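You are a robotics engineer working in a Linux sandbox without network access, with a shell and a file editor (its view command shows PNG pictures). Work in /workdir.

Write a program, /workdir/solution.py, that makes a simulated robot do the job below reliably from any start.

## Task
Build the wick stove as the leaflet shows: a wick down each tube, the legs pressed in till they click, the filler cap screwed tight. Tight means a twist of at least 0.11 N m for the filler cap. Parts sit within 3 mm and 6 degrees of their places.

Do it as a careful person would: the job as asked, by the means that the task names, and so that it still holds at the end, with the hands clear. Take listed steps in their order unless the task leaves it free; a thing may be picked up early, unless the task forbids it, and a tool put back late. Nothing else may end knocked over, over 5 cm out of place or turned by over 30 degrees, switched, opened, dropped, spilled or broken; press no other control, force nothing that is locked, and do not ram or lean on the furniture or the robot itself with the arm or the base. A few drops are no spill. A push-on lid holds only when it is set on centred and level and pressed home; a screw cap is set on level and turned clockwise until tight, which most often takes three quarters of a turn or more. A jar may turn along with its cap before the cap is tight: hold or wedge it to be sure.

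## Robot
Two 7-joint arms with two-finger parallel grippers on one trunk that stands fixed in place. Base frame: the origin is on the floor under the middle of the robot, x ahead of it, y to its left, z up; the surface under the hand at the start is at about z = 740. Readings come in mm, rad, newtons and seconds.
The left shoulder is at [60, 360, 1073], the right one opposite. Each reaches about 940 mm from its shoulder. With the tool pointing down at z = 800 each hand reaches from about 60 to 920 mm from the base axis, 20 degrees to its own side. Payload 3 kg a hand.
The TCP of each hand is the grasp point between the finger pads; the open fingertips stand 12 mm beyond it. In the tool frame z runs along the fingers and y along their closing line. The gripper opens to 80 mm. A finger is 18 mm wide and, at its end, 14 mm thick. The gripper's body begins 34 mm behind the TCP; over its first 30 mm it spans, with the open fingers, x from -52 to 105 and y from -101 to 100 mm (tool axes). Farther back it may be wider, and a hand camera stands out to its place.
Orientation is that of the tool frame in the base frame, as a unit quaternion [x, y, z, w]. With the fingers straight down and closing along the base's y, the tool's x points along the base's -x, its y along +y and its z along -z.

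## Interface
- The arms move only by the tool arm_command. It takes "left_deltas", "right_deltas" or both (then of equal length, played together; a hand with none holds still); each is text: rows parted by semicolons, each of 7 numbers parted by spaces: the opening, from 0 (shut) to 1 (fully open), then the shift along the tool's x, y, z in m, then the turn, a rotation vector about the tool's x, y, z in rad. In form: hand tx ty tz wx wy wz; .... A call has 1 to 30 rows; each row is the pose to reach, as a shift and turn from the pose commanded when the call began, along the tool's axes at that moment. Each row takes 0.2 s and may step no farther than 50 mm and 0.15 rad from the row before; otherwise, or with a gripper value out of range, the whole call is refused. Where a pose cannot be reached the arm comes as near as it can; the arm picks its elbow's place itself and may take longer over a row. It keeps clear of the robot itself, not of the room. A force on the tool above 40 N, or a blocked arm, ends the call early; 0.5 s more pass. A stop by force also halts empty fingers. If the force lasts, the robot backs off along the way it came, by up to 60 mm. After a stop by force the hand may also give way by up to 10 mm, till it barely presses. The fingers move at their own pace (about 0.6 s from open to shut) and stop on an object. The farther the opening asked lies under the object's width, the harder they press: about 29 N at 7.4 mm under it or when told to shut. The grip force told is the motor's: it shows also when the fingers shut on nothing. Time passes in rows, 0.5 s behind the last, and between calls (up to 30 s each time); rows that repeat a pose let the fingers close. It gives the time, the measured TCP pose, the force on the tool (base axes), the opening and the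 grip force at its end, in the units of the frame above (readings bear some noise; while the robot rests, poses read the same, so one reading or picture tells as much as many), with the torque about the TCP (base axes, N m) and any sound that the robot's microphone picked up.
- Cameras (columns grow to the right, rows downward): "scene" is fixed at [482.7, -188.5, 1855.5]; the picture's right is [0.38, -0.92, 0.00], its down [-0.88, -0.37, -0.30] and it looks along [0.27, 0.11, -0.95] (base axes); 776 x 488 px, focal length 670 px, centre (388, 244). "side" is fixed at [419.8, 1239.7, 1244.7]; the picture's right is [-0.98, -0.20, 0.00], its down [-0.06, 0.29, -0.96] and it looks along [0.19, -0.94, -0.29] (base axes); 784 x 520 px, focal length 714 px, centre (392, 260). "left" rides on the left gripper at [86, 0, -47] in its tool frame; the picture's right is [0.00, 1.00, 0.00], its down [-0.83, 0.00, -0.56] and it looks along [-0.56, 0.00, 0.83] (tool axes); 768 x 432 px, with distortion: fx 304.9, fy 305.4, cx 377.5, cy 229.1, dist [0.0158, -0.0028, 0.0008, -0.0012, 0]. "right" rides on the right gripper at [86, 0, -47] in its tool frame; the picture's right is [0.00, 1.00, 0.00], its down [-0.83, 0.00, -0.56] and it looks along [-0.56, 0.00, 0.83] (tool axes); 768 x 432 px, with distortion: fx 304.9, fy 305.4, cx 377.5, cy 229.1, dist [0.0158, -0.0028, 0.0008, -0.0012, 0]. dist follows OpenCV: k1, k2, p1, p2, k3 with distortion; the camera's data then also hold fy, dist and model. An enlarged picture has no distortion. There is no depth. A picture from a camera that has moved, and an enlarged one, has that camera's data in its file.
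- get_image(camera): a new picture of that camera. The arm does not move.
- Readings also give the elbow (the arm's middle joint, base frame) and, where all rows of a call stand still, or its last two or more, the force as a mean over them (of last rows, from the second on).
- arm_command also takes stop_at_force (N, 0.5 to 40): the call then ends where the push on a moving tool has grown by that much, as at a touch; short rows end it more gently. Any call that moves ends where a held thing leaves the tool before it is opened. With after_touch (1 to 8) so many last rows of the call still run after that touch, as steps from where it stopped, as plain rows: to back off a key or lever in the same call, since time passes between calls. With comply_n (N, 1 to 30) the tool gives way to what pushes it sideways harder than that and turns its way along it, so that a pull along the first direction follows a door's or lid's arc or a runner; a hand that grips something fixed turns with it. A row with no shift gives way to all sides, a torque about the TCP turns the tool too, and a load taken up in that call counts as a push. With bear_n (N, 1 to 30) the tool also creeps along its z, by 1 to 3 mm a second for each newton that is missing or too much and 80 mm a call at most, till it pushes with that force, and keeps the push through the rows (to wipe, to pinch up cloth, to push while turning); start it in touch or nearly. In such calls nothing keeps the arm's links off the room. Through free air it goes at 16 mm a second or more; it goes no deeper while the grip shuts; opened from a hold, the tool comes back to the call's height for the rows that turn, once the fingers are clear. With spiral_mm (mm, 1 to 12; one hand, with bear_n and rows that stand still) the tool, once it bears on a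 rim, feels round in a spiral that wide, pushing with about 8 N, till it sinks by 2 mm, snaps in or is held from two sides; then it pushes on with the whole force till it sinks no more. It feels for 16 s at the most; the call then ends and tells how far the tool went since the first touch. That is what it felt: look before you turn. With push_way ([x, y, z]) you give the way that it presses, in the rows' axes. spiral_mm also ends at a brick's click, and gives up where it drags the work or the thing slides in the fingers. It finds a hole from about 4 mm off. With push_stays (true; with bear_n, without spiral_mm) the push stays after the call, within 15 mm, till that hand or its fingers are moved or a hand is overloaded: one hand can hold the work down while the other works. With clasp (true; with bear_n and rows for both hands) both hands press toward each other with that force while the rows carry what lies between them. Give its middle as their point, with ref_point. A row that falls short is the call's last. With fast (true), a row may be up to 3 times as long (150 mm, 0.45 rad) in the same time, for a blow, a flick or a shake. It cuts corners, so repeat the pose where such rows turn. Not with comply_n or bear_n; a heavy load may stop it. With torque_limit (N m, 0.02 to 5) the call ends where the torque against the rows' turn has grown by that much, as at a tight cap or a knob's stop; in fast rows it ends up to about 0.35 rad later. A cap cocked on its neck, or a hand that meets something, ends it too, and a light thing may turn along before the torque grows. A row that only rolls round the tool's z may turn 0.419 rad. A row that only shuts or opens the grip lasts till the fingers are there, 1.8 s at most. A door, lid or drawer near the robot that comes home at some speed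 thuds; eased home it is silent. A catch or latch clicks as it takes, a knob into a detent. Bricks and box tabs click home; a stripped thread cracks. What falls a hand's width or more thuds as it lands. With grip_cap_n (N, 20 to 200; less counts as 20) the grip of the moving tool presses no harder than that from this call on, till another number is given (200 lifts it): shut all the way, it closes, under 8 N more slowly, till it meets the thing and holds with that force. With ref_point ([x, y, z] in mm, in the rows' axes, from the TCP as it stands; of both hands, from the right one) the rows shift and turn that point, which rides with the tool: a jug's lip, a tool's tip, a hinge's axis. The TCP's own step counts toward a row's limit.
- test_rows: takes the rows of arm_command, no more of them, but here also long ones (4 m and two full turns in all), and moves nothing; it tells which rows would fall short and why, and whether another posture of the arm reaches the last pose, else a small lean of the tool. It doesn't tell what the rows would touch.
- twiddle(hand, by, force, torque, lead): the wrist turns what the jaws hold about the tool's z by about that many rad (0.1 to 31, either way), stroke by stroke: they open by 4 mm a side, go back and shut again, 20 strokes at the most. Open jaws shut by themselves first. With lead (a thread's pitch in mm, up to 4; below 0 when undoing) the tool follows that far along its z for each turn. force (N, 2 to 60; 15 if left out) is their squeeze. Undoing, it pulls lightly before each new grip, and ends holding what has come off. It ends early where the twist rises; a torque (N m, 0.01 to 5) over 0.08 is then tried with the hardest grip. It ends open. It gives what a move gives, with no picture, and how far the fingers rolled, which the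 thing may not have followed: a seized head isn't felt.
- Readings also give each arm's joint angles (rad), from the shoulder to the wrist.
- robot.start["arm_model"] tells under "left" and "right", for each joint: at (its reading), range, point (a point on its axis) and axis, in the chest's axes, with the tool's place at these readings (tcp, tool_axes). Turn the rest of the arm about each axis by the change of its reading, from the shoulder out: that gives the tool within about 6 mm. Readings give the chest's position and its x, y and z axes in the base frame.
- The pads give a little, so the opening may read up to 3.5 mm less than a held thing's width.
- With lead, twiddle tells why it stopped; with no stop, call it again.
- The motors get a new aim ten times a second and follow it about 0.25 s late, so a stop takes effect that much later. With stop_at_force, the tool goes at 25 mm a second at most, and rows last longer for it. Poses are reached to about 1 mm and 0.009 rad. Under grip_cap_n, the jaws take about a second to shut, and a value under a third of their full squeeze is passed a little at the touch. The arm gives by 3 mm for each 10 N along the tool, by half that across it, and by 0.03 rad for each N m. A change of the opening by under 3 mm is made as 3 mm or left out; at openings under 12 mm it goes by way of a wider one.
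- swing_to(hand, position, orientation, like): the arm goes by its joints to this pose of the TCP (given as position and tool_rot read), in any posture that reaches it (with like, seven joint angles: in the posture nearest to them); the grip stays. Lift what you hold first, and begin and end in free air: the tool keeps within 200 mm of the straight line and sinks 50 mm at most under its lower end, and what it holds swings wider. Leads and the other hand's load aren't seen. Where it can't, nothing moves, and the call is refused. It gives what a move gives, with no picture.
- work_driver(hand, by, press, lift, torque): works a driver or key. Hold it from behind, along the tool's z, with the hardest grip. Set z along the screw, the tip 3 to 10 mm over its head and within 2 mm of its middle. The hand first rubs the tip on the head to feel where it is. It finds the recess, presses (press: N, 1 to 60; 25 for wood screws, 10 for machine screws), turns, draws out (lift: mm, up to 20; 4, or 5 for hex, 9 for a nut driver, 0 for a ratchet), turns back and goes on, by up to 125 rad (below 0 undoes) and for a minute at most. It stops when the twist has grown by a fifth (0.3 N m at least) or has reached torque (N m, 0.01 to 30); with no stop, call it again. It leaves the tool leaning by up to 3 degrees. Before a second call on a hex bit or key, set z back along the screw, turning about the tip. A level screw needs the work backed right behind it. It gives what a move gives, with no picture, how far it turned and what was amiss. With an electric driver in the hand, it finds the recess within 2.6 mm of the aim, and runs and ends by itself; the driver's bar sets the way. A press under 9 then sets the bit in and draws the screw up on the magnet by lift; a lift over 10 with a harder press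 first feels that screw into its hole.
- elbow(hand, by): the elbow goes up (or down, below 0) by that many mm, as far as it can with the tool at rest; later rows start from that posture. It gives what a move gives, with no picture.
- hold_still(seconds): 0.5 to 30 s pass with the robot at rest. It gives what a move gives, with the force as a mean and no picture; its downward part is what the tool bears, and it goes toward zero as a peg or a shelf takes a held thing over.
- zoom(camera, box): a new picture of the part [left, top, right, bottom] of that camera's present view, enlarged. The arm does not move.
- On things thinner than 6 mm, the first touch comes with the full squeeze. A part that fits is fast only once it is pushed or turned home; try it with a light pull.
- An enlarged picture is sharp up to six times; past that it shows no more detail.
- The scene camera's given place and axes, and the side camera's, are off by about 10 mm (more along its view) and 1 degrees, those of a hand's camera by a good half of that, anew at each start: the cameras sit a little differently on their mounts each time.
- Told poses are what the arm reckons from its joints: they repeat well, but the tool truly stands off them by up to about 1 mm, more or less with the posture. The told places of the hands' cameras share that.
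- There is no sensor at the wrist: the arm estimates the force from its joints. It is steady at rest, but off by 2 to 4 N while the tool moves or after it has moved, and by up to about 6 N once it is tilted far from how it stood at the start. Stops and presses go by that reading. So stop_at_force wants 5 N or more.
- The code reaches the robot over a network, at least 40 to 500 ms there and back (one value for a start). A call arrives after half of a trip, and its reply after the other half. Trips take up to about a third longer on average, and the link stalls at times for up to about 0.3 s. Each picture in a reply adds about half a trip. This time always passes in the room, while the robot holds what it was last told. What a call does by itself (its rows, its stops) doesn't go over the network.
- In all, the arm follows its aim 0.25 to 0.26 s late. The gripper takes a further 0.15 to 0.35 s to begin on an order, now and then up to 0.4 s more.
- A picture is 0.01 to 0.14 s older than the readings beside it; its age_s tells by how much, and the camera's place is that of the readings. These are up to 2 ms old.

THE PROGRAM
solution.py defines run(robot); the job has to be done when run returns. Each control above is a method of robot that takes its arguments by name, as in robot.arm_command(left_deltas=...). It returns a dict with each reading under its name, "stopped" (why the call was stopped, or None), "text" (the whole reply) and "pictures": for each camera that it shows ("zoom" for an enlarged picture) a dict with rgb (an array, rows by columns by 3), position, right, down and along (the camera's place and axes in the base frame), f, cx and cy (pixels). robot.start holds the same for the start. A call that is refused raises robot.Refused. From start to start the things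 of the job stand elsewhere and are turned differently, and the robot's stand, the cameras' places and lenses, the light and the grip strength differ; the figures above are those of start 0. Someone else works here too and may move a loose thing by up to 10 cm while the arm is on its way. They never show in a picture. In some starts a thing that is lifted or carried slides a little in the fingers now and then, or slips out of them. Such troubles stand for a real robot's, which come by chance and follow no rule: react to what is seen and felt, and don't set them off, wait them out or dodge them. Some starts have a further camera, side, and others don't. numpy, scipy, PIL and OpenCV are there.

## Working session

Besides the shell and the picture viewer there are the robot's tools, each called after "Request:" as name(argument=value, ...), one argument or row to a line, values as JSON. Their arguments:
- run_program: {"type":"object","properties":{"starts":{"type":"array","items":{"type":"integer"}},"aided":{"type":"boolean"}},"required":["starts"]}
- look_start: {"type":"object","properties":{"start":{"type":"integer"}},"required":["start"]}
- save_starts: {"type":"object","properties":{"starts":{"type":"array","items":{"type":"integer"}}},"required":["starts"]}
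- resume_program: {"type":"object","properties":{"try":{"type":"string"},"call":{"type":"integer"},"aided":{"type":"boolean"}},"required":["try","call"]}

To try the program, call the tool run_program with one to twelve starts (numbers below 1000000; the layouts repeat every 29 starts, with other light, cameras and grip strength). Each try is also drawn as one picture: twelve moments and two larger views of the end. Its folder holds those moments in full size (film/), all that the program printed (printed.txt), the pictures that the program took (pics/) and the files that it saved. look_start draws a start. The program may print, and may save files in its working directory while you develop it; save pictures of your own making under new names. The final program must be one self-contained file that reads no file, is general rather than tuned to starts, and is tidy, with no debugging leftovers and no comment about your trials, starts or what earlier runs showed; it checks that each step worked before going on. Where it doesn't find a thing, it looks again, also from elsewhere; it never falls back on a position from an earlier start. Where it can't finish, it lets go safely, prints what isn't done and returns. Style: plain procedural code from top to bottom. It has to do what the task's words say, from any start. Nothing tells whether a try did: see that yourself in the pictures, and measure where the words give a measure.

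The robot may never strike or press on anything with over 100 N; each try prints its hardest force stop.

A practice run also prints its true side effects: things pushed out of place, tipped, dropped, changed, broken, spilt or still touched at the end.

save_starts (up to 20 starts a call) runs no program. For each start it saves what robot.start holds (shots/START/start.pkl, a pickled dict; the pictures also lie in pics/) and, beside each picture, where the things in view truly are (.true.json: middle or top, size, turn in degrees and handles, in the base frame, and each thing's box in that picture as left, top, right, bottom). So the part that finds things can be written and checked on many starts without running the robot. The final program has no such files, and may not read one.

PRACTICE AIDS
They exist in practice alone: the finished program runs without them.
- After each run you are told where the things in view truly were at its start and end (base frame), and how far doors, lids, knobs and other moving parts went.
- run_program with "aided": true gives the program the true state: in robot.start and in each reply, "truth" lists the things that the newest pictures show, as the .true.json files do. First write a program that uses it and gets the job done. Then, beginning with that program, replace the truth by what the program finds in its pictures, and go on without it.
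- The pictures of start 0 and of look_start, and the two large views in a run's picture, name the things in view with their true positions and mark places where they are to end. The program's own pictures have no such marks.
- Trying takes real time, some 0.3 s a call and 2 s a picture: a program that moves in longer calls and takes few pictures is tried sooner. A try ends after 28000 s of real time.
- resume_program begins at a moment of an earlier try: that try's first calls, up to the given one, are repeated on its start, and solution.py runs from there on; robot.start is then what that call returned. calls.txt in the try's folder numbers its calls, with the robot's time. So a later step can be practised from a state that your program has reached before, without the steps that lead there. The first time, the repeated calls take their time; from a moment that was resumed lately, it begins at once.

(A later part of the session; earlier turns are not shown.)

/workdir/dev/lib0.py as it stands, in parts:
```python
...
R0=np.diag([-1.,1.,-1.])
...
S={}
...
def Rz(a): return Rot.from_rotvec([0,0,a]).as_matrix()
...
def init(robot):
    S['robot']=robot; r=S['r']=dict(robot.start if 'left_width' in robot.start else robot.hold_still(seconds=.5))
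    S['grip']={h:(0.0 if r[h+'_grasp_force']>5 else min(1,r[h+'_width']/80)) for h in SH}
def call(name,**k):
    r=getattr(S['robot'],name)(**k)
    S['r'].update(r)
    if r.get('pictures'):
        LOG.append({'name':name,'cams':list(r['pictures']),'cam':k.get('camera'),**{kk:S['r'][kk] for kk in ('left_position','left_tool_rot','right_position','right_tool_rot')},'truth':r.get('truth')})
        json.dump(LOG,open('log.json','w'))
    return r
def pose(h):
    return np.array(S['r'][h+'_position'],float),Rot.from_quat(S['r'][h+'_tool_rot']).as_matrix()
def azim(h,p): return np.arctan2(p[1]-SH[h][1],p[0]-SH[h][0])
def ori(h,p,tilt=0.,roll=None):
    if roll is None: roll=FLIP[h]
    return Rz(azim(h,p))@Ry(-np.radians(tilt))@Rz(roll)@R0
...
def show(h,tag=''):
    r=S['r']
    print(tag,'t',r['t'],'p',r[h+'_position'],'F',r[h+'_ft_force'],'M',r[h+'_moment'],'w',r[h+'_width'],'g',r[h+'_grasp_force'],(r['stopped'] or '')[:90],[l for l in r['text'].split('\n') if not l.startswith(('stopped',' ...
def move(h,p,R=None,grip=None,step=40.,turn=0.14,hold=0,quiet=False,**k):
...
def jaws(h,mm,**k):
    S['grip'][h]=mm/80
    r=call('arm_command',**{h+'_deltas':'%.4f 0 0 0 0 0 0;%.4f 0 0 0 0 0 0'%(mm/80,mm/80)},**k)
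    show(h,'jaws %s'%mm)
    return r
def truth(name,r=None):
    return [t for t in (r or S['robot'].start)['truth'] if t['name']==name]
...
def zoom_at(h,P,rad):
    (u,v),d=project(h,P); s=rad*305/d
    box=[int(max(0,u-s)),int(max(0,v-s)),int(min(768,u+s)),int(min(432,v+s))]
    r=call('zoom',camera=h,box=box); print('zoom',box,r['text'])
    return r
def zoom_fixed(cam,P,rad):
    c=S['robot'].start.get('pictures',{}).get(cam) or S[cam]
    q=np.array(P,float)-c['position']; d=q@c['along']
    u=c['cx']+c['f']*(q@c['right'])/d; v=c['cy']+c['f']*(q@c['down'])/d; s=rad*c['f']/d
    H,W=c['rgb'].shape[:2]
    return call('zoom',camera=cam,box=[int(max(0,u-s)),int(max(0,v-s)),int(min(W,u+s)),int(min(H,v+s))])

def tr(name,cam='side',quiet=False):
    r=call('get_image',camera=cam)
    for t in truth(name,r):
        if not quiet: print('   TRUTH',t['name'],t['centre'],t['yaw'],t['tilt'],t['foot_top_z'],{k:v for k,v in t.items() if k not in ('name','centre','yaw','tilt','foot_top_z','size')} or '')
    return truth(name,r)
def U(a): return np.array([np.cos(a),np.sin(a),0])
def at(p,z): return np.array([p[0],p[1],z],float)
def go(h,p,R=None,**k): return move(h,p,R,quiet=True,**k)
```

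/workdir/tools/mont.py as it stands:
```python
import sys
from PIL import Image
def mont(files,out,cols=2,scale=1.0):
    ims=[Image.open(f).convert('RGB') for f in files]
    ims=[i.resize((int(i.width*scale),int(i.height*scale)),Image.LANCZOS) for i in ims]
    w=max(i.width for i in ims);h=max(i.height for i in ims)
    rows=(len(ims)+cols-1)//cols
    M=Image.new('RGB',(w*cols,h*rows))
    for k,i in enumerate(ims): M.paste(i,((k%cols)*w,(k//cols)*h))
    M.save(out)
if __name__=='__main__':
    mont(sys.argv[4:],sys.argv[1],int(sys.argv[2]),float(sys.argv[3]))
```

Request:
resume_program(
  try="005_start10",
  call=45,
  aided=true,
)

```text
start 10: the program ran to its end; ended at 107 s after 36 calls; force stops 0; side effects: none; picture: runs/006_start10/film.png
truly, at the start (base frame, mm): stove tank middle [771.0, 2.0, 792.0], turned -79.0 degrees; cotton wick middle [701.0, 284.0, 777.0], turned -93.0 degrees; cotton wick middle [740.0, 282.0, 777.0], turned -93.0 degrees; cotton wick middle [699.0, 244.0, 777.0], turned -93.0 degrees; cotton wick middle [738.0, 242.0, 777.0], turned -93.0 degrees; cotton wick middle [697.0, 204.0, 777.0], turned -93.0 degrees; cotton wick middle [737.0, 202.0, 777.0], turned -93.0 degrees; small burner sleeve middle [656.0, 371.0, 776.0], turned -80.0 degrees; large burner sleeve middle [917.0, 240.0, 775.0], turned 99.0 degrees; pan ring middle [877.0, -316.0, 755.0], turned 89.0 degrees; filler cap middle [683.0, -252.0, 751.0], turned -81.0 degrees; stove leg middle [604.0, -198.0, 811.0], turned -90.0 degrees; stove leg middle [604.0, -243.0, 811.0], turned -90.0 degrees; stove leg middle [604.0, -288.0, 811.0], turned -90.0 degrees; leg block middle [604.0, -243.0, 755.0], turned -90.0 degrees;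 wick block middle [719.0, 243.0, 753.0], turned -93.0 degrees
truly, at the end (base frame, mm): stove tank middle [692.0, -3.0, 792.0], turned -79.0 degrees; cotton wick middle [701.0, 284.0, 777.0], turned -93.0 degrees; cotton wick middle [740.0, 282.0, 777.0], turned -93.0 degrees; cotton wick middle [699.0, 244.0, 777.0], turned -93.0 degrees; cotton wick middle [738.0, 242.0, 777.0], turned -93.0 degrees; cotton wick middle [697.0, 204.0, 777.0], turned -93.0 degrees; cotton wick middle [737.0, 202.0, 777.0], turned -93.0 degrees; small burner sleeve middle [656.0, 371.0, 776.0], turned -80.0 degrees; large burner sleeve middle [917.0, 240.0, 775.0], turned 99.0 degrees; pan ring middle [877.0, -316.0, 755.0], turned 89.0 degrees; filler cap middle [597.0, -23.0, 824.0], turned 100.0 degrees; stove leg middle [604.0, -198.0, 811.0], turned -90.0 degrees; stove leg middle [604.0, -243.0, 811.0], turned -90.0 degrees; stove leg middle [604.0, -288.0, 811.0], turned -90.0 degrees; leg block middle [604.0, -243.0, 755.0], turned -90.0 degrees; wick block middle [719.0, 243.0, 753.0], turned -93.0 degrees
.4, 1.1] M [0.1, 0.0, -0.04] w 39.8 g 0.1  
jaws 0 t 80.2 p [595.2, -23.6, 838.4] F [1.1, -2.0, 0.8] M [0.03, 0.03, -0.04] w 31.0 g 22.8  
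turn 0 t 82.0 p [595.2, -23.5, 838.2] F [-0.2, -1.1, 3.5] M [-0.05, 0.06, 0.01] w 31.0 g 23.4  
   TRUTH filler cap [595.0, -23.0, 826.0] 4.0 0 [815.0, 837.0] 
-79.0 [690.0, -4.0, 792.0]
turn 1 t 84.0 p [595.2, -23.4, 837.9] F [-0.8, -0.6, 4.2] M [-0.03, -0.02, 0.03] w 31.0 g 23.0  
   TRUTH filler cap [595.0, -23.0, 826.0] -20.0 0 [815.0, 837.0] 
-79.0 [690.0, -4.0, 792.0]
turn 2 t 86.0 p [595.5, -23.5, 837.9] F [-0.9, -0.4, 4.0] M [0.02, -0.21, -0.12] w 31.0 g 23.2  
   TRUTH filler cap [595.0, -23.0, 826.0] -45.0 0 [815.0, 837.0] 
-79.0 [690.0, -4.0, 792.0]
turn 3 t 88.0 p [595.5, -23.5, 837.7] F [-2.0, 0.0, 3.9] M [-0.04, -0.17, -0.01] w 31.0 g 23.1  
   TRUTH filler cap [595.0, -23.0, 825.0] -69.0 0 [814.0, 836.0] 
-79.0 [690.0, -4.0, 792.0]
turn 4 t 90.0 p [595.5, -23.6, 837.5] F [-0.8, 0.7, 2.6] M [0.0, -0.03, 0.03] w 31.0 g 23.4  
   TRUTH filler cap [595.0, -23.0, 825.0] -92.0 0 [814.0, 836.0] 
-79.0 [690.0, -4.0, 792.0]
turn 5 t 92.0 p [595.5, -23.8, 837.1] F [-1.2, 0.2, 4.3] M [-0.02, 0.07, -0.03] w 31.0 g 22.7  
   TRUTH filler cap [595.0, -23.0, 825.0] -116.0 0 [814.0, 836.0] 
-79.0 [690.0, -4.0, 792.0]
turn 6 t 93.9 p [595.5, -23.8, 836.9] F [-2.0, -0.3, 3.8] M [-0.01, -0.12, 0.05] w 31.0 g 23.4  
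   TRUTH filler cap [595.0, -23.0, 825.0] -141.0 0 [814.0, 836.0] 
-79.0 [690.0, -4.0, 792.0]
turn 7 t 95.9 p [595.5, -23.8, 836.7] F [-1.1, -0.9, 3.5] M [0.05, -0.06, 0.0] w 31.0 g 23.2  
   TRUTH filler cap [595.0, -23.0, 825.0] -164.0 0 [814.0, 836.0] 
-79.0 [690.0, -4.0, 792.0]
turn 8 t 97.9 p [595.2, -23.6, 836.4] F [-0.3, 1.0, 4.4] M [-0.13, 0.04, 0.13] w 31.0 g 23.6  
   TRUTH filler cap [595.0, -23.0, 824.0] 172.0 0 [813.0, 835.0] 
-79.0 [690.0, -4.0, 792.0]
turn 9 t 99.9 p [595.2, -23.5, 836.2] F [-0.6, -0.1, 2.8] M [0.01, 0.09, 0.03] w 31.0 g 22.9  
   TRUTH filler cap [595.0, -23.0, 824.0] 148.0 0 [813.0, 835.0] 
-79.0 [690.0, -4.0, 792.0]
turn 10 t 101.9 p [595.3, -23.5, 836.0] F [-1.8, 0.2, 5.2] M [-0.01, -0.01, 0.08] w 31.0 g 22.9  
   TRUTH filler cap [595.0, -23.0, 824.0] 124.0 0 [813.0, 835.0] 
-79.0 [690.0, -4.0, 792.0]
turn 11 t 103.9 p [595.4, -23.7, 836.0] F [0.0, 1.2, 4.6] M [0.0, 0.03, 0.1] w 31.0 g 23.1  
   TRUTH filler cap [595.0, -23.0, 824.0] 100.0 0 [813.0, 835.0] 
-79.0 [690.0, -4.0, 792.0]
jaws 39 t 105.5 p [594.6, -23.7, 834.8] F [1.2, 0.5, 0.5] M [0.04, 0.14, 0.04] w 39.0 g 0.0
```

```bash
cd /workdir; d=$(ls -d runs/* | tail -1); echo $d; head -12 $d/printed.txt; cat $d/calls.txt | tail -32 | tr '\n' ';'
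```

```text
runs/006_start10
   TRUTH filler cap [595.0, -23.0, 826.0] 28.0 0 [815.0, 837.0] 
mv e[ 0.   0.4 -0.8] t 78.0 p [595.0, -22.6, 837.2] F [-0.6, -0.4, 0.4] M [0.09, 0.0, 0.01] w 39.8 g 0.1  
mv e[0.1 0.  0.4] t 78.8 p [595.1, -23.0, 838.4] F [-0.5, -0.4, 1.1] M [0.1, 0.0, -0.04] w 39.8 g 0.1  
jaws 0 t 80.2 p [595.2, -23.6, 838.4] F [1.1, -2.0, 0.8] M [0.03, 0.03, -0.04] w 31.0 g 22.8  
turn 0 t 82.0 p [595.2, -23.5, 838.2] F [-0.2, -1.1, 3.5] M [-0.05, 0.06, 0.01] w 31.0 g 23.4  
   TRUTH filler cap [595.0, -23.0, 826.0] 4.0 0 [815.0, 837.0] 
-79.0 [690.0, -4.0, 792.0]
turn 1 t 84.0 p [595.2, -23.4, 837.9] F [-0.8, -0.6, 4.2] M [-0.03, -0.02, 0.03] w 31.0 g 23.0  
   TRUTH filler cap [595.0, -23.0, 826.0] -20.0 0 [815.0, 837.0] 
-79.0 [690.0, -4.0, 792.0]
turn 2 t 86.0 p [595.5, -23.5, 837.9] F [-0.9, -0.4, 4.0] M [0.02, -0.21, -0.12] w 31.0 g 23.2  
   TRUTH filler cap [595.0, -23.0, 826.0] -45.0 0 [815.0, 837.0] 
50 75.4 s arm_command;51 76.4 s arm_command;52 78.0 s arm_command;53 78.8 s arm_command;54 80.2 s arm_command;55 82.0 s arm_command;56 82.1 s get_image;57 84.0 s arm_command;58 84.1 s get_image;59 86.0 s arm_command;60 86.1 s get_image;61 88.0 s arm_command;62 88.1 s get_image;63 90.0 s arm_command;64 90.1 s get_image;65 92.0 s arm_command;66 92.1 s get_image;67 93.9 s arm_command;68 94.0 s get_image;69 95.9 s arm_command;70 96.0 s get_image;71 97.9 s arm_command;72 98.0 s get_image;73 99.9 s arm_command;74 100.0 s get_image;75 101.9 s arm_command;76 102.0 s get_image;77 103.9 s arm_command;78 104.0 s get_image;79 105.5 s arm_command;80 106.5 s arm_command;81 106.6 s zoom;
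```

```bash
cd /workdir; cat > dev/e4.py <<'E'
def run(robot):
    init(robot)
    S['side']=robot.get_image(camera='side')['pictures']['side']
    h='right'
    N=at(tr('filler cap')[0]['centre'],837); T=at(truth('stove tank',S['r'])[0]['centre'],0); a=np.arctan2(*(N-T)[1::-1]); R=Rz(a)@R0
    go(h,at(N,900),R,grip=.55); go(h,at(N,860),R); move(h,N,R,step=5); move(h,N,R); jaws(h,0)
    for i in range(24):
        r=call('arm_command',right_deltas='0 0 0 0 0 0 .07;0 0 0 0 0 0 .14;0 0 0 0 0 0 .21;0 0 0 0 0 0 .21;0 0 0 0 0 0 .21',bear_n=4); show(h,'turn %d'%i)
        c=tr('filler cap',quiet=True)[0]; print('      ',c['yaw'],c['foot_top_z'],truth('stove tank',S['r'])[0]['yaw'],truth('stove tank',S['r'])[0]['centre'])
    jaws(h,37); go(h,at(N,900)); zoom_fixed('side',at(N,820),50)
E
cat dev/lib0.py dev/e4.py > solution.py
```

```text
(no output)
```

Request:
resume_program(
  try="006_start10",
  call=80,
  aided=true,
)

```text
start 10: the program ran to its end; ended at 167 s after 59 calls; force stops 0; side effects: none; picture: runs/007_start10/film.png
truly, at the start (base frame, mm): stove tank middle [771.0, 2.0, 792.0], turned -79.0 degrees; cotton wick middle [701.0, 284.0, 777.0], turned -93.0 degrees; cotton wick middle [740.0, 282.0, 777.0], turned -93.0 degrees; cotton wick middle [699.0, 244.0, 777.0], turned -93.0 degrees; cotton wick middle [738.0, 242.0, 777.0], turned -93.0 degrees; cotton wick middle [697.0, 204.0, 777.0], turned -93.0 degrees; cotton wick middle [737.0, 202.0, 777.0], turned -93.0 degrees; small burner sleeve middle [656.0, 371.0, 776.0], turned -80.0 degrees; large burner sleeve middle [917.0, 240.0, 775.0], turned 99.0 degrees; pan ring middle [877.0, -316.0, 755.0], turned 89.0 degrees; filler cap middle [683.0, -252.0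, 751.0], turned -81.0 degrees; stove leg middle [604.0, -198.0, 811.0], turned -90.0 degrees; stove leg middle [604.0, -243.0, 811.0], turned -90.0 degrees; stove leg middle [604.0, -288.0, 811.0], turned -90.0 degrees; leg block middle [604.0, -243.0, 755.0], turned -90.0 degrees; wick block middle [719.0, 243.0, 753.0], turned -93.0 degrees
truly, at the end (base frame, mm): stove tank middle [693.0, -19.0, 792.0], turned -85.0 degrees; cotton wick middle [701.0, 284.0, 777.0], turned -93.0 degrees; cotton wick middle [740.0, 282.0, 777.0], turned -93.0 degrees; cotton wick middle [699.0, 244.0, 777.0], turned -93.0 degrees; cotton wick middle [738.0, 242.0, 777.0], turned -93.0 degrees; cotton wick middle [697.0, 204.0, 777.0], turned -93.0 degrees; cotton wick middle [737.0, 202.0, 777.0], turned -93.0 degrees; small burner sleeve middle [656.0, 371.0, 776.0], turned -80.0 degrees; large burner sleeve middle [917.0, 240.0, 775.0], turned 99.0 degrees; pan ring middle [877.0, -316.0, 755.0], turned 89.0 degrees; filler cap middle [597.0, -27.0, 822.0], turned -57.0 degrees; stove leg middle [604.0, -198.0, 811.0], turned -90.0 degrees; stove leg middle [604.0, -243.0, 811.0], turned -90.0 degrees; stove leg middle [604.0, -288.0, 811.0], turned -90.0 degrees; leg block middle [604.0, -243.0, 755.0], turned -90.0 degrees; wick block middle [719.0, 243.0, 753.0], turned -93.0 degrees
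6.9, -23.5, 835.9] F [-1.0, 1.4, 3.4] M [-0.07, -0.04, -0.01] w 31.2 g 22.8  
       -8.0 [812.0, 834.0] -79.0 [692.0, -3.0, 792.0]
turn 9 t 138.1 p [596.9, -23.5, 835.8] F [-2.3, 1.5, 5.2] M [-0.14, 0.03, -0.06] w 31.2 g 23.0  
       -21.0 [812.0, 834.0] -79.0 [692.0, -3.0, 792.0]
turn 10 t 139.9 p [596.9, -23.5, 835.7] F [-1.7, 0.1, 4.8] M [0.08, 0.1, 0.1] w 31.2 g 23.0  
       -33.0 [812.0, 834.0] -79.0 [692.0, -3.0, 792.0]
turn 11 t 141.7 p [596.9, -23.5, 835.6] F [-1.4, -0.8, 4.4] M [0.07, 0.0, 0.17] w 31.2 g 22.9  
       -44.0 [812.0, 834.0] -79.0 [692.0, -3.0, 792.0]
turn 12 t 143.5 p [596.7, -23.2, 835.2] F [0.2, 0.3, 2.7] M [0.01, 0.13, 0.06] w 31.0 g 23.2  
       -51.0 [811.0, 833.0] -79.0 [692.0, -3.0, 792.0]
turn 13 t 145.3 p [596.7, -23.1, 834.7] F [-1.2, 0.5, 4.5] M [0.04, 0.0, 0.32] w 30.8 g 23.3  
       -51.0 [811.0, 833.0] -79.0 [692.0, -4.0, 792.0]
turn 14 t 147.1 p [596.9, -23.1, 834.1] F [-1.1, 0.4, 4.2] M [0.11, -0.04, 0.12] w 31.0 g 23.0  
       -51.0 [811.0, 833.0] -79.0 [692.0, -4.0, 792.0]
turn 15 t 148.9 p [596.7, -23.1, 833.7] F [0.3, 0.7, 3.4] M [0.07, 0.06, 0.18] w 31.0 g 23.4  
       -51.0 [811.0, 833.0] -79.0 [692.0, -4.0, 792.0]
turn 16 t 150.8 p [596.2, -22.9, 833.4] F [-0.9, 0.0, 5.1] M [0.01, 0.33, 0.14] w 31.0 g 23.1  
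       -51.0 [811.0, 834.0] -79.0 [692.0, -4.0, 792.0]
turn 17 t 152.5 p [596.7, -23.0, 833.1] F [-1.3, -0.6, 3.8] M [0.07, 0.04, 0.14] w 31.2 g 23.3  
       -51.0 [811.0, 833.0] -79.0 [692.0, -4.0, 792.0]
turn 18 t 154.3 p [597.0, -23.2, 832.5] F [0.0, 0.7, 2.9] M [-0.01, 0.15, 0.16] w 30.8 g 23.2  
       -51.0 [811.0, 833.0] -79.0 [692.0, -4.0, 792.0]
turn 19 t 156.1 p [597.2, -23.5, 832.0] F [-0.8, 0.6, 3.5] M [-0.04, 0.08, 0.2] w 31.2 g 22.9  
       -51.0 [811.0, 833.0] -79.0 [692.0, -4.0, 792.0]
turn 20 t 158.0 p [596.5, -22.2, 831.6] F [-4.3, 0.9, 3.2] M [0.17, -0.59, 0.26] w 30.8 g 22.9  
       -51.0 [811.0, 834.0] -79.0 [692.0, -4.0, 792.0]
turn 21 t 159.8 p [597.0, -22.2, 831.7] F [-1.1, 3.2, 4.6] M [-0.04, -0.11, 0.32] w 30.5 g 22.7  
       -55.0 [811.0, 834.0] -83.0 [694.0, -12.0, 792.0]
turn 22 t 161.7 p [597.2, -23.4, 831.4] F [-1.5, 0.6, 4.0] M [-0.07, 0.06, 0.13] w 31.2 g 23.2  
       -57.0 [811.0, 833.0] -85.0 [694.0, -16.0, 792.0]
turn 23 t 163.4 p [597.4, -22.1, 831.7] F [-1.8, 1.3, 5.0] M [-0.12, -0.13, 0.48] w 30.8 g 22.7  
       -58.0 [811.0, 834.0] -86.0 [693.0, -17.0, 792.0]
jaws 37 t 165.5 p [597.5, -22.0, 831.6] F [-0.3, 0.9, -0.5] M [0.0, -0.14, 0.12] w 37.0 g 0.2
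```

```bash
cd /workdir; d=$(ls -d runs/* | tail -1); echo $d; head -22 $d/printed.txt; cat $d/calls.txt | tail -3 | tr '\n' ';'
```

```text
runs/007_start10
   TRUTH filler cap [597.0, -23.0, 824.0] 100.0 0 [813.0, 835.0] 
mv e[-0.3 -0.3 -0.3] t 117.7 p [596.7, -23.3, 836.7] F [-0.7, -0.5, 1.6] M [0.04, 0.02, -0.06] w 44.0 g 0.0  
mv e[-0.4 -0.4 -0.3] t 118.5 p [596.6, -23.4, 836.7] F [-0.9, -0.6, 1.9] M [0.04, -0.02, -0.04] w 44.0 g 0.0  
jaws 0 t 120.4 p [596.6, -23.3, 836.8] F [-0.7, -0.1, 2.3] M [0.0, 0.02, -0.06] w 31.2 g 22.6  
turn 0 t 122.0 p [596.6, -23.3, 836.7] F [-0.8, 1.0, 4.0] M [-0.11, 0.1, -0.07] w 31.2 g 23.0  
       88.0 [813.0, 835.0] -79.0 [692.0, -3.0, 792.0]
turn 1 t 123.8 p [596.6, -23.3, 836.6] F [-0.2, 1.8, 3.1] M [-0.08, 0.05, 0.05] w 31.2 g 23.1  
       75.0 [813.0, 835.0] -79.0 [692.0, -3.0, 792.0]
turn 2 t 125.6 p [596.6, -23.3, 836.5] F [0.3, -0.1, 3.6] M [0.09, 0.14, 0.1] w 31.2 g 23.0  
       64.0 [812.0, 834.0] -79.0 [692.0, -3.0, 792.0]
turn 3 t 127.4 p [596.6, -23.3, 836.4] F [-1.2, 0.6, 3.4] M [0.02, -0.03, 0.08] w 31.2 g 23.1  
       52.0 [812.0, 834.0] -79.0 [692.0, -3.0, 792.0]
turn 4 t 129.2 p [596.6, -23.3, 836.3] F [-1.3, 1.0, 4.3] M [-0.07, -0.11, 0.1] w 31.2 g 22.9  
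       39.0 [812.0, 834.0] -79.0 [692.0, -3.0, 792.0]
turn 5 t 131.0 p [596.6, -23.3, 836.2] F [0.0, 3.3, 2.5] M [-0.2, -0.01, -0.04] w 31.2 g 23.5  
       28.0 [812.0, 834.0] -79.0 [692.0, -3.0, 792.0]
turn 6 t 132.7 p [596.9, -23.4, 836.0] F [-0.8, 1.3, 4.1] M [-0.12, 0.09, -0.01] w 31.2 g 23.4  
       15.0 [812.0, 834.0] -79.0 [692.0, -3.0, 792.0]
turn 7 t 134.5 p [596.9, -23.5, 835.9] F [-0.3, 0.4, 3.9] M [-0.04, 0.04, 0.02] w 31.2 g 22.5  
       3.0 [812.0, 834.0] -79.0 [692.0, -3.0, 792.0]
turn 8 t 136.3 p [596.9, -23.5, 835.9] F [-1.0, 1.4, 3.4] M [-0.07, -0.04, -0.01] w 31.2 g 22.8  
       -8.0 [812.0, 834.0] -79.0 [692.0, -3.0, 792.0]
137 165.5 s arm_command;138 166.5 s arm_command;139 166.6 s zoom;
```

```bash
cd /workdir; cat > dev/e5.py <<'E'
def near(L,p): return min(L,key=lambda t:np.hypot(*(np.array(t['centre'][:2])-p[:2])))
def trn(name,p,cam):
    t=near(tr(name,cam,quiet=True),p); print('   TRUTH',name,t['centre'],t['tilt'],t['foot_top_z']); return t
def run(robot):
    init(robot)
    S['side']=robot.get_image(camera='side')['pictures']['side']
    go('right',at(pose('right')[0],1000)); go('right',[550,-400,1050],ori('right',[550,-400],15))
    t=tr('stove tank')[0]; T=at(t['centre'],0); a=np.radians(t['yaw']-90)
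    W=truth('cotton wick',S['r'])
    h='left'
    for k,(tilt,off) in enumerate([(20,0),(20,2),(0,0)]):
        P=at(W[2*k]['centre'],805); R=ori(h,P,tilt)
        go(h,at(P,950),R,grip=24/80); go(h,at(P,830),R); go(h,P,R,step=10); jaws(h,0); go(h,at(P,840),R,step=10); show(h); go(h,at(P,940),R)
        H=T+41*U(a+np.pi/6+k*2*np.pi/3)+[off,0,0]; R=ori(h,H,tilt); print('hole',H)
        go(h,at(H,940),R); move(h,at(H,900),R); trn('cotton wick',H,h); zoom_at(h,at(H,850),30)
        move(h,at(H,880),R,step=2,stop_at_force=6); trn('cotton wick',H,h)
        if not S['r']['stopped']: move(h,at(H,851),R,step=3,stop_at_force=6)
        trn('cotton wick',H,h)
        jaws(h,20); go(h,at(H,940)); trn('cotton wick',H,h)
    zoom_fixed('side',at(T,850),60)
    P=at(tr('small burner sleeve')[0]['centre'],802); R=ori(h,P,20)
    go(h,at(P,950),R,grip=1); P=at(tr('small burner sleeve')[0]['centre'],802); go(h,at(P,850),R); go(h,P,R,step=10); jaws(h,0); go(h,at(P,960),R)
    R=ori(h,T,20); go(h,at(T,960),R); move(h,at(T,925),R); trn('small burner sleeve',T,h)
    move(h,at(T,890),R,step=2,stop_at_force=6); jaws(h,75); go(h,at(T,980)); trn('small burner sleeve',T,h)
    G=at(tr('large burner sleeve')[0]['centre'],802); R=ori(h,G,30)
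    go(h,at(G,950)-[100,0,0],R,grip=.3); G=at(tr('large burner sleeve')[0]['centre'],802); b=azim(h,G)
    R=Rz(.35)@ori(h,G,30); P=G+55.5*U(b+np.pi/2+.35)
    move(h,at(P,850),R); move(h,P,R,step=10,stop_at_force=8); print(S['r']['left_joint angles']); jaws(h,0); move(h,at(P,1000),R)
    b=azim(h,T); R=ori(h,T,30); P=T+55.5*U(b+np.pi/2); go(h,at(P,1000),R); t=trn('large burner sleeve',T,h); P=P+T-at(t['centre'],0)
    move(h,at(P,930),R,step=10); trn('large burner sleeve',T,h)
    move(h,at(P,890),R,step=2,stop_at_force=6); jaws(h,14); go(h,at(P,980)); trn('large burner sleeve',T,h)
    go(h,[550,400,1050],ori(h,[550,400],15)); zoom_fixed('side',at(T,850),80)
    h='right'
    L=tr('stove leg')
    for k,tilt in enumerate((0,20,20)):
        P=at(L[k]['centre'],850); R=ori(h,P,tilt)
        go(h,at(P,1050),R,grip=26/80); go(h,at(P,900),R); go(h,P,R,step=10); jaws(h,0); go(h,at(P,890),R,step=10); show(h); go(h,at(P,1040),R)
        t=tr('stove tank')[0]; T=at(t['centre'],0); a=np.radians(t['yaw']-90)
        H=T+95*U(a+np.pi/3+k*2*np.pi/3); R=ori(h,H,tilt); print('socket',H)
        go(h,at(H,1040),R); move(h,at(H,925),R); t=trn('stove leg',H,h); zoom_at(h,at(H,830),30)
        r=move(h,at(H,880),R,step=2,stop_at_force=6); trn('stove leg',H,'side')
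        for i in range(8):
            r=call('arm_command',right_deltas=';'.join('0 %f %f %f 0 0 0'%tuple(R.T@[0,0,-d/1000]) for d in (1,2,2,2))); show(h,'push')
            if r['right_ft_force'][2]>30: break
        trn('stove leg',H,'side')
        jaws(h,24); go(h,at(H,1040)); trn('stove leg',H,'side')
    go(h,[550,-400,1050],ori(h,[550,-400],15)); zoom_fixed('side',at(T,850),100)
E
cat dev/lib0.py dev/e5.py > solution.py
```

```text
(no output)
```

Request:
resume_program(
  try="007_start10",
  call=138,
  aided=true,
)

```text
start 10: the program ran to its end; ended at 392 s after 166 calls; force stops 1, the hardest at 40 N; side effects: none; picture: runs/008_start10/film.png
truly, at the start (base frame, mm): stove tank middle [771.0, 2.0, 792.0], turned -79.0 degrees; cotton wick middle [701.0, 284.0, 777.0], turned -93.0 degrees; cotton wick middle [740.0, 282.0, 777.0], turned -93.0 degrees; cotton wick middle [699.0, 244.0, 777.0], turned -93.0 degrees; cotton wick middle [738.0, 242.0, 777.0], turned -93.0 degrees; cotton wick middle [697.0, 204.0, 777.0], turned -93.0 degrees; cotton wick middle [737.0, 202.0, 777.0], turned -93.0 degrees; small burner sleeve middle [656.0, 371.0, 776.0], turned -80.0 degrees; large burner sleeve middle [917.0, 240.0, 775.0], turned 99.0 degrees; pan ring middle [877.0, -316.0, 755.0], turned 89.0 degrees; filler cap middle [683.0, -252.0, 751.0], turned -81.0 degrees; stove leg middle [604.0, -198.0, 811.0], turned -90.0 degrees; stove leg middle [604.0, -243.0, 811.0], turned -90.0 degrees; stove leg middle [604.0, -288.0, 811.0], turned -90.0 degrees; leg block middle [604.0, -243.0, 755.0], turned -90.0 degrees; wick block middle [719.0, 243.0, 753.0], turned -93.0 degrees
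truly, at the end (base frame, mm): stove tank middle [691.0, -25.0, 792.0], turned -85.0 degrees; cotton wick middle [741.0, 282.0, 777.0], turned -93.0 degrees; cotton wick middle [728.0, -42.0, 821.0], turned -125.0 degrees; cotton wick middle [739.0, 242.0, 777.0], turned -93.0 degrees; cotton wick middle [687.0, 16.0, 821.0], turned -103.0 degrees; cotton wick middle [737.0, 202.0, 777.0], turned -93.0 degrees; small burner sleeve middle [690.0, -25.0, 871.0], turned -112.0 degrees; large burner sleeve middle [694.0, -19.0, 876.0], turned 57.0 degrees; pan ring middle [877.0, -316.0, 755.0], turned 89.0 degrees; filler cap middle [594.0, -33.0, 822.0], turned -57.0 degrees; stove leg middle [651.0, -111.0, 856.0], turned -82.0 degrees; stove leg middle [785.0, -16.0, 856.0], turned -76.0 degrees; stove leg middle [636.0, 54.0, 857.0], turned -66.0 degrees; leg block middle [604.0, -241.0, 755.0], turned -90.0 degrees; wick block middle [719.0, 243.0, 753.0], turned -93.0 degrees
 792.0] -85.0 0 [740.0, 844.0] 
socket [636.51023855  52.81944421   0.        ]
mv e[ 0.5  3.4 16.9] t 373.1 p [637.0, 56.2, 941.9] F [1.0, 1.3, 32.5] M [-0.12, 0.09, 0.02] w 5.5 g 22.5  ['hardest press of base, trunk or arm so far: 69 N', 'stops so far: 5']
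   TRUTH stove leg [635.0, 52.0, 875.0] 3 [809.0, 941.0]
zoom [334, 215, 427, 308] 4.69 times; it has an f, cx and cy of its own
mv e[ 0.5  3.3 60.6] t 374.7 p [637.0, 56.1, 940.6] F [-1.5, 0.4, 0.6] M [0.04, 0.09, 0.0] w 5.2 g 23.1 stopped in row 3 (right hand): the force on the tool passed its limit at 40 N (the reading ['hardest press of base, trunk or arm so far: 69 N', 'stops so far: 6, the hardest at 40 N']
   TRUTH stove leg [635.0, 55.0, 874.0] 1 [808.0, 939.0]
push t 376.3 p [637.1, 55.9, 939.8] F [-0.9, 0.5, 0.5] M [0.02, 0.14, 0.0] w 5.2 g 22.7  ['hardest press of base, trunk or arm so far: 69 N', 'stops so far: 6, the hardest at 40 N']
push t 377.7 p [637.1, 55.6, 937.2] F [0.5, -0.2, -0.1] M [0.05, 0.22, 0.05] w 5.2 g 23.1  ['hardest press of base, trunk or arm so far: 69 N', 'stops so far: 6, the hardest at 40 N']
push t 379.1 p [637.4, 55.5, 935.5] F [0.0, -0.3, 0.1] M [0.05, 0.19, 0.02] w 5.2 g 23.4  ['hardest press of base, trunk or arm so far: 69 N', 'stops so far: 6, the hardest at 40 N']
push t 380.6 p [637.4, 55.9, 933.5] F [-0.3, 0.1, -0.3] M [0.01, 0.11, 0.05] w 5.2 g 23.4  ['hardest press of base, trunk or arm so far: 69 N', 'stops so far: 6, the hardest at 40 N']
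push t 382.0 p [637.4, 55.8, 930.9] F [0.1, -0.6, 0.4] M [0.11, 0.19, 0.09] w 5.2 g 23.0  ['hardest press of base, trunk or arm so far: 69 N', 'stops so far: 6, the hardest at 40 N']
push t 383.4 p [637.5, 55.7, 929.3] F [0.2, -0.8, 0.0] M [0.13, 0.19, 0.12] w 5.2 g 22.8  ['hardest press of base, trunk or arm so far: 69 N', 'stops so far: 6, the hardest at 40 N']
push t 384.8 p [637.4, 55.6, 927.2] F [0.1, -0.6, -0.4] M [0.12, 0.15, 0.11] w 5.2 g 23.1  ['hardest press of base, trunk or arm so far: 69 N', 'stops so far: 6, the hardest at 40 N']
push t 386.2 p [637.5, 55.7, 925.5] F [0.2, -0.6, -0.3] M [0.13, 0.19, 0.08] w 5.2 g 22.7  ['hardest press of base, trunk or arm so far: 69 N', 'stops so far: 6, the hardest at 40 N']
   TRUTH stove leg [636.0, 54.0, 858.0] 1 [793.0, 924.0]
jaws 24 t 387.8 p [637.5, 55.7, 925.5] F [0.2, -0.3, 0.1] M [0.11, 0.18, 0.08] w 24.2 g 0.0  ['hardest press of base, trunk or arm so far: 69 N', 'stops so far: 6, the hardest at 40 N']
   TRUTH stove leg [636.0, 54.0, 857.0] 0 [791.0, 922.0]
```

```bash
cd /workdir; d=$(ls -d runs/* | tail -1); echo $d; head -c -2000 $d/printed.txt | sed 's/ M \[[^]]*\]//; s/the force on the tool changed by as much as was asked/touch/'; ls $d/pics/*.png | xargs -n1 basename | sed 's/.png//' | tr '\n' ' '; tail -1 $d/calls.txt
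```

```text
runs/008_start10
   TRUTH stove tank [693.0, -19.0, 792.0] -85.0 0 [740.0, 844.0] 
jaws 0 t 186.7 p [700.4, 283.4, 804.6] F [-0.3, -0.3, 1.2] w 7.0 g 22.8  
 t 188.1 p [700.5, 284.0, 840.3] F [-0.8, 0.9, -1.5] w 7.0 g 22.5  
hole [659.41476618 -42.51663389   0.        ]
mv e[0.4 0.1 0.2] t 192.7 p [659.8, -42.4, 900.2] F [-0.4, -0.3, -0.4] w 7.0 g 23.0  
   TRUTH cotton wick [660.0, -42.0, 873.0] 1 [842.0, 905.0]
zoom [311, 234, 446, 369] 3.24 times; it has an f, cx and cy of its own
mv e[-0.5 -0.2  0.5] t 195.9 p [658.9, -42.7, 880.5] F [-0.4, 0.2, 2.0] w 7.0 g 22.8  
   TRUTH cotton wick [659.0, -42.0, 853.0] 0 [822.0, 885.0]
mv e[ 0.9 -0.2  5.2] t 198.9 p [660.3, -42.7, 856.2] F [-0.6, -0.3, 2.5] w 7.0 g 23.1 stopped in row 10 (left hand): touch; the  
   TRUTH cotton wick [660.0, -43.0, 829.0] 0 [798.0, 861.0]
jaws 20 t 200.4 p [659.9, -42.9, 857.8] F [0.2, 0.2, 3.9] w 20.2 g 0.0  
   TRUTH cotton wick [660.0, -44.0, 821.0] 0 [790.0, 853.0]
jaws 0 t 207.9 p [698.6, 244.3, 804.1] F [-0.1, -0.5, 0.7] w 7.0 g 23.4  
 t 209.3 p [699.0, 243.3, 840.5] F [-0.3, -1.2, -1.4] w 7.0 g 22.7  
hole [732.15861927 -36.32734873   0.        ]
mv e[-0.2  0.6 -0.2] t 213.8 p [732.0, -35.7, 899.8] F [0.0, -0.6, 1.7] w 7.0 g 23.4  
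   TRUTH cotton wick [732.0, -35.0, 873.0] 0 [842.0, 905.0]
zoom [311, 234, 446, 369] 3.24 times; it has an f, cx and cy of its own
mv e[ 0.   0.3 12.2] t 216.1 p [732.2, -36.0, 892.2] F [-0.6, -0.2, 2.0] w 7.0 g 22.9 stopped in row 7 (left hand): touch; the c 
   TRUTH cotton wick [732.0, -36.0, 866.0] 0 [834.0, 897.0]
mv e[ 0.   0.3 41.3] t 217.5 p [732.2, -36.0, 892.3] F [-0.3, 0.2, 1.3] w 7.0 g 22.8 stopped in row 3 (left hand): touch; the c 
   TRUTH cotton wick [732.0, -36.0, 866.0] 0 [834.0, 897.0]
jaws 20 t 219.0 p [732.3, -36.0, 892.3] F [-0.4, 0.1, 1.4] w 20.0 g 0.0  
   TRUTH cotton wick [730.0, -37.0, 822.0] 0 [790.0, 853.0]
jaws 0 t 226.1 p [696.2, 203.6, 804.3] F [-0.1, 0.5, 1.1] w 7.2 g 23.2  
 t 227.5 p [697.3, 204.1, 839.5] F [0.0, 0.6, -2.4] w 7.2 g 23.6  
hole [689.42661455  21.84398262   0.        ]
mv e[ 0.4 -0.6  0.1] t 231.6 p [689.8, 21.2, 900.1] F [0.2, 0.0, 0.7] w 7.2 g 22.7  
   TRUTH cotton wick [690.0, 22.0, 874.0] 0 [842.0, 905.0]
zoom [306, 198, 447, 340] 3.08 times; it has an f, cx and cy of its own
mv e[-0.7 -0.  -0.5] t 234.7 p [688.7, 21.8, 879.5] F [0.6, 0.2, 1.9] w 7.2 g 23.3  
   TRUTH cotton wick [689.0, 22.0, 853.0] 1 [821.0, 885.0]
mv e[-0.3 -0.   4.5] t 237.6 p [689.1, 21.8, 855.5] F [-0.8, -0.1, 2.5] w 7.2 g 23.3 stopped in row 10 (left hand): touch; the  
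   TRUTH cotton wick [689.0, 22.0, 829.0] 1 [797.0, 860.0]
jaws 20 t 239.2 p [689.1, 21.8, 855.6] F [-0.7, 0.5, 1.5] w 20.2 g 0.1  
   TRUTH cotton wick [687.0, 16.0, 821.0] 0 [790.0, 853.0]
   TRUTH small burner sleeve [656.0, 371.0, 776.0] -80.0 0 [740.0, 812.0] 
   TRUTH small burner sleeve [656.0, 371.0, 776.0] -80.0 0 [740.0, 812.0] 
jaws 0 t 248.5 p [655.6, 370.7, 801.4] F [-0.3, 0.5, 0.3] w 55.2 g 22.9  
mv e[-0.1 -1.2 -0.8] t 255.0 p [692.9, -20.2, 924.2] F [-0.4, -0.3, -1.0] w 55.2 g 23.4  
   TRUTH small burner sleeve [693.0, -20.0, 899.0] 0 [863.0, 935.0]
mv e[ 0.8 -0.1 14.7] t 258.5 p [693.8, -19.1, 904.7] F [-1.2, -0.7, 2.2] w 55.2 g 22.6 stopped in row 13 (left hand): touch; the  
jaws 75 t 259.9 p [693.8, -19.1, 904.7] F [-1.2, -0.9, 2.0] w 75.2 g 0.1  
   TRUTH small burner sleeve [690.0, -25.0, 871.0] 0 [835.0, 907.0]
   TRUTH large burner sleeve [917.0, 240.0, 775.0] 99.0 0 [740.0, 810.0] 
   TRUTH large burner sleeve [917.0, 240.0, 775.0] 99.0 0 [740.0, 810.0] 
mv e[-0.5  1.3  0.1] t 265.2 p [904.9, 295.6, 850.1] F [-0.4, 0.6, -0.9] w 24.2 g 0.0  
mv e[ 0.3 -0.7  0.6] t 267.8 p [905.7, 293.6, 802.6] F [-1.0, 0.1, -0.6] w 24.2 g 0.0  
[0.168, 1.169, -0.131, 1.094, -0.143, 0.384, -2.665]
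jaws 0 t 269.2 p [905.6, 293.6, 802.4] F [-0.9, -0.1, -0.5] w 3.8 g 23.1  
mv e[ 0.9 -0.2 -0.7] t 271.5 p [906.3, 294.1, 999.3] F [-1.4, -0.8, -2.1] w 3.8 g 23.1  
   TRUTH large burner sleeve [694.0, -19.0, 972.0] 1 [936.0, 1008.0]
mv e[ 0.8 -0.5 -0.2] t 276.4 p [721.3, 28.1, 929.8] F [-0.1, -0.5, 0.2] w 3.8 g 22.7  
   TRUTH large burner sleeve [694.0, -19.0, 902.0] 0 [867.0, 938.0]
mv e[ 0.2 -0.2 15.4] t 280.3 p [720.7, 28.4, 905.4] F [-0.1, -0.9, 1.4] w 3.8 g 22.6 stopped in row 16 (left hand): touch; the  
jaws 14 t 281.5 p [720.6, 28.4, 905.3] F [-0.2, -1.3, 1.1] w 13.8 g 0.0  
   TRUTH large burner sleeve [694.0, -19.0, 876.0] 6 [835.0, 918.0]
   TRUTH stove leg [604.0, -198.0, 811.0] -90.0 0 [746.0, 877.0] 
   TRUTH stove leg [604.0, -243.0, 811.0] -90.0 0 [746.0, 877.0] 
   TRUTH stove leg [604.0, -288.0, 811.0] -90.0 0 [746.0, 877.0] 
jaws 0 t 292.3 p [604.5, -197.6, 849.4] F [0.1, 2.4, 0.3] w 11.0 g 22.6  
 t 293.9 p [604.0, -199.5, 890.0] F [0.0, -0.2, 1.1] w 11.0 g 22.8  
   TRUTH stove tank [691.0, -25.0, 792.0] -85.0 0 [740.0, 844.0] 
socket [ 650.85126513 -111.09923977    0.        ]
mv e[ 0.1  0.4 -1.1] t 299.4 p [651.0, -110.7, 923.9] F [-0.7, -0.2, 0.1] w 11.0 g 22.5  
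   TRUTH stove leg [650.0, -111.0, 886.0] 1 [821.0, 952.0]
zoom [321, 158, 432, 269] 3.93 times; it has an f, cx and cy of its own
mv e[ 0.2 -0.1 13.4] t 304.0 p [651.1, -111.2, 893.4] F [1.7, 0.6, -1.2] w 11.0 g 23.3 stopped in row 18 (right hand): touch; the ['heard: snap']
   TRUTH stove leg [650.0, -111.0, 856.0] 0 [790.0, 921.0]
push t 305.6 p [651.2, -111.1, 893.4] F [0.4, -0.2, 3.4] w 11.0 g 22.5  
push t 307.0 p [651.3, -111.0, 893.3] F [-0.4, -1.0, 7.5] w 11.0 g 23.2  
push t 308.4 p [651.4, -110.9, 893.3] F [-1.4, -1.5, 11.6] w 11.0 g 23.5  
push t 309.8 p [651.4, -110.9, 893.3] F [-0.1, -1.2, 15.2] w 11.0 g 23.0  
push t 311.2 p [651.5, -110.9, 893.3] F [-1.1, -2.0, 19.3] w 11.0 g 23.3  
push t 312.6 p [651.6, -110.8, 893.3] F [-2.6, -2.9, 23.6] w 11.0 g 23.2  
push t 314.0 p [651.7, -110.9, 893.4] F [-4.2, -4.0, 27.8] w 11.0 g 22.8  
push t 315.4 p [652.0, -110.6, 889.7] F [-2.7, -3.2, 25.9] w 11.0 g 23.1  
   TRUTH stove leg [650.0, -111.0, 856.0] 0 [790.0, 921.0]
jaws 24 t 317.3 p [652.8, -110.2, 889.9] F [0.0, 1.2, 1.1] w 24.0 g 0.1  
   TRUTH stove leg [650.0, -111.0, 856.0] 0 [790.0, 921.0]
jaws 0 t 325.1 p [602.9, -243.0, 848.8] F [-1.9, 0.9, 1.9] w 10.5 g 23.2  
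 t 326.8 p [604.6, -243.0, 890.6] F [-0.7, 1.2, -0.8] w 10.8 g 23.0  
   TRUTH stove tank [690.0, -25.0, 792.0] -85.0 0 [740.0, 844.0] 
socket [784.63849632 -16.72020444   0.        ]
mv e[-0.1 -0.2  0.6] t 332.5 p [784.5, -16.9, 925.6] F [-0.5, 1.4, -0.6] w 10.8 g 23.1  
   TRUTH stove leg [785.0, -16.0, 888.0] 0 [823.0, 954.0]
zoom [326, 213, 428, 315] 4.28 times; it has an f, cx and cy of its own
mv e[ 0.3 -0.8 14.2] t 337.3 p [784.9, -17.5, 894.2] F [0.6, 1.3, -0.2] w 10.8 g 23.0 stopped in row 20 (right hand): touch; the 
   TRUTH stove leg [785.0, -16.0, 857.0] 0 [791.0, 922.0]
push t 338.9 p [784.9, -17.5, 894.1] F [0.2, 1.3, 3.1] w 10.8 g 23.0  
push t 340.4 p [784.9, -17.4, 894.0] F [-0.2, 0.9, 6.4] w 10.8 g 23.4  
push t 341.8 p [785.0, -17.3, 893.9] F [-0.6, 0.7, 9.5] w 10.8 g 22.9  
push t 343.2 p [784.6, -17.4, 892.7] F [-1.3, 0.4, 11.5] w 10.8 g 23.3  ['heard: snap']
push t 344.6 p [784.6, -17.3, 892.7] F [-1.4, 0.0, 14.7] w 10.8 g 22.5  
push t 346.0 p [784.7, -17.3, 892.6] F [-2.2, -0.5, 17.9] w 10.8 g 22.9  
push t 347.4 p [784.8, -17.2, 892.6] F [-2.8, -1.1, 20.7] w 10.8 g 22.9  
push t 348.9 p [785.0, -17.1, 892.5] F [-3.6, -1.5, 23.9] w 10.8 g 23.6  
   TRUTH stove leg [785.0, -16.0, 856.0] 0 [790.0, 921.0]
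jaws 24 t 351.5 p [785.1, -17.1, 892.5] F [-0.2, 2.4, -0.3] w 23.8 g 0.0  
   TRUTH stove leg [785.0, -16.0, 856.0] 0 [790.0, 921.0]
jaws 0 t 366.2 p [606.1, -281.6, 883.0] F [-0.7, 2.9, 5.6] w 5.0 g 22.7 stopped in row 1 (right hand): the arm was blocked (forearm on something outside); the com ['the right forearm leant on something, up to 58 N', 'hardest press of base, trunk or arm so far: 69 N', 'stops so far: 4']
 t 367.1 p [606.2, -282.1, 883.2] F [-0.6, -0.6, 0.2] w 5.0 g 23.1 stopped in row 1 (right hand): the arm was blocked (forearm on something outside); the com ['the right forearm leant on something, up to 18 N', 'hardest press of base, trunk or arm so far: 69 N', 'stops so far: 5']
   TRUTH stove tank [691.0, -25.0, 792.0] -85.0 0 [740.0, 844.0] 
socket [636.51023855  52.81944421   0.        ]
mv e[ 0.5  3.4 16.9] t 373.1 p [637.0, 56.2, 941.9] F [1.0, 1.3, 32.5] w 5.5 g 22.5  ['hardest press of base, trunk or arm so far: 69 N', 'stops so far: 5']
   TRUTH stove leg [635.0, 52.0, 875.0] 3 [809.0, 941.0]
zoom [334, 215, 427, 308] 4.69 times; it has an f, cx and cy of its own
mv e[ 0.5  3.3 60.6] t 374.7 p [637.0, 56.1, 940.6] F [-1.5, 0.4, 0.6] w 5.2 g 23.1 stopped 167_side 172_side 182_left 183_zoom 186_left 188_left 191_left 201_left 202_zoom 204_left 207_left 210_left 220_left 221_zoom 223_left 225_left 228_left 229_zoom 230_side 233_side 240_left 245_left 246_side 248_side 255_left 257_left 261_left 263_zoom 264_side 272_side 275_right 276_zoom 278_side 288_side 291_side 299_side 302_right 303_zoom 305_side 315_side 318_side 326_side 329_right 330_zoom 332_side 342_side 345_side 347_zoom 304 392.0 s zoom
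```

```bash
cd /workdir/runs/008_start10/pics; M=/workdir/tools/mont.py; ls ../film; python3 $M /workdir/tmp/a.png 3 0.75 183_zoom.png 221_zoom.png 229_zoom.png 240_left.png 257_left.png 263_zoom.png 276_zoom.png 303_zoom.png 315_side.png 326_side.png 347_zoom.png ../film/10_*
```

```text
00_105s.png
01_120s.png
02_135s.png
03_151s.png
04_175s.png
05_196s.png
06_230s.png
07_258s.png
08_289s.png
09_322s.png
10_357s.png
11_392s.png
```

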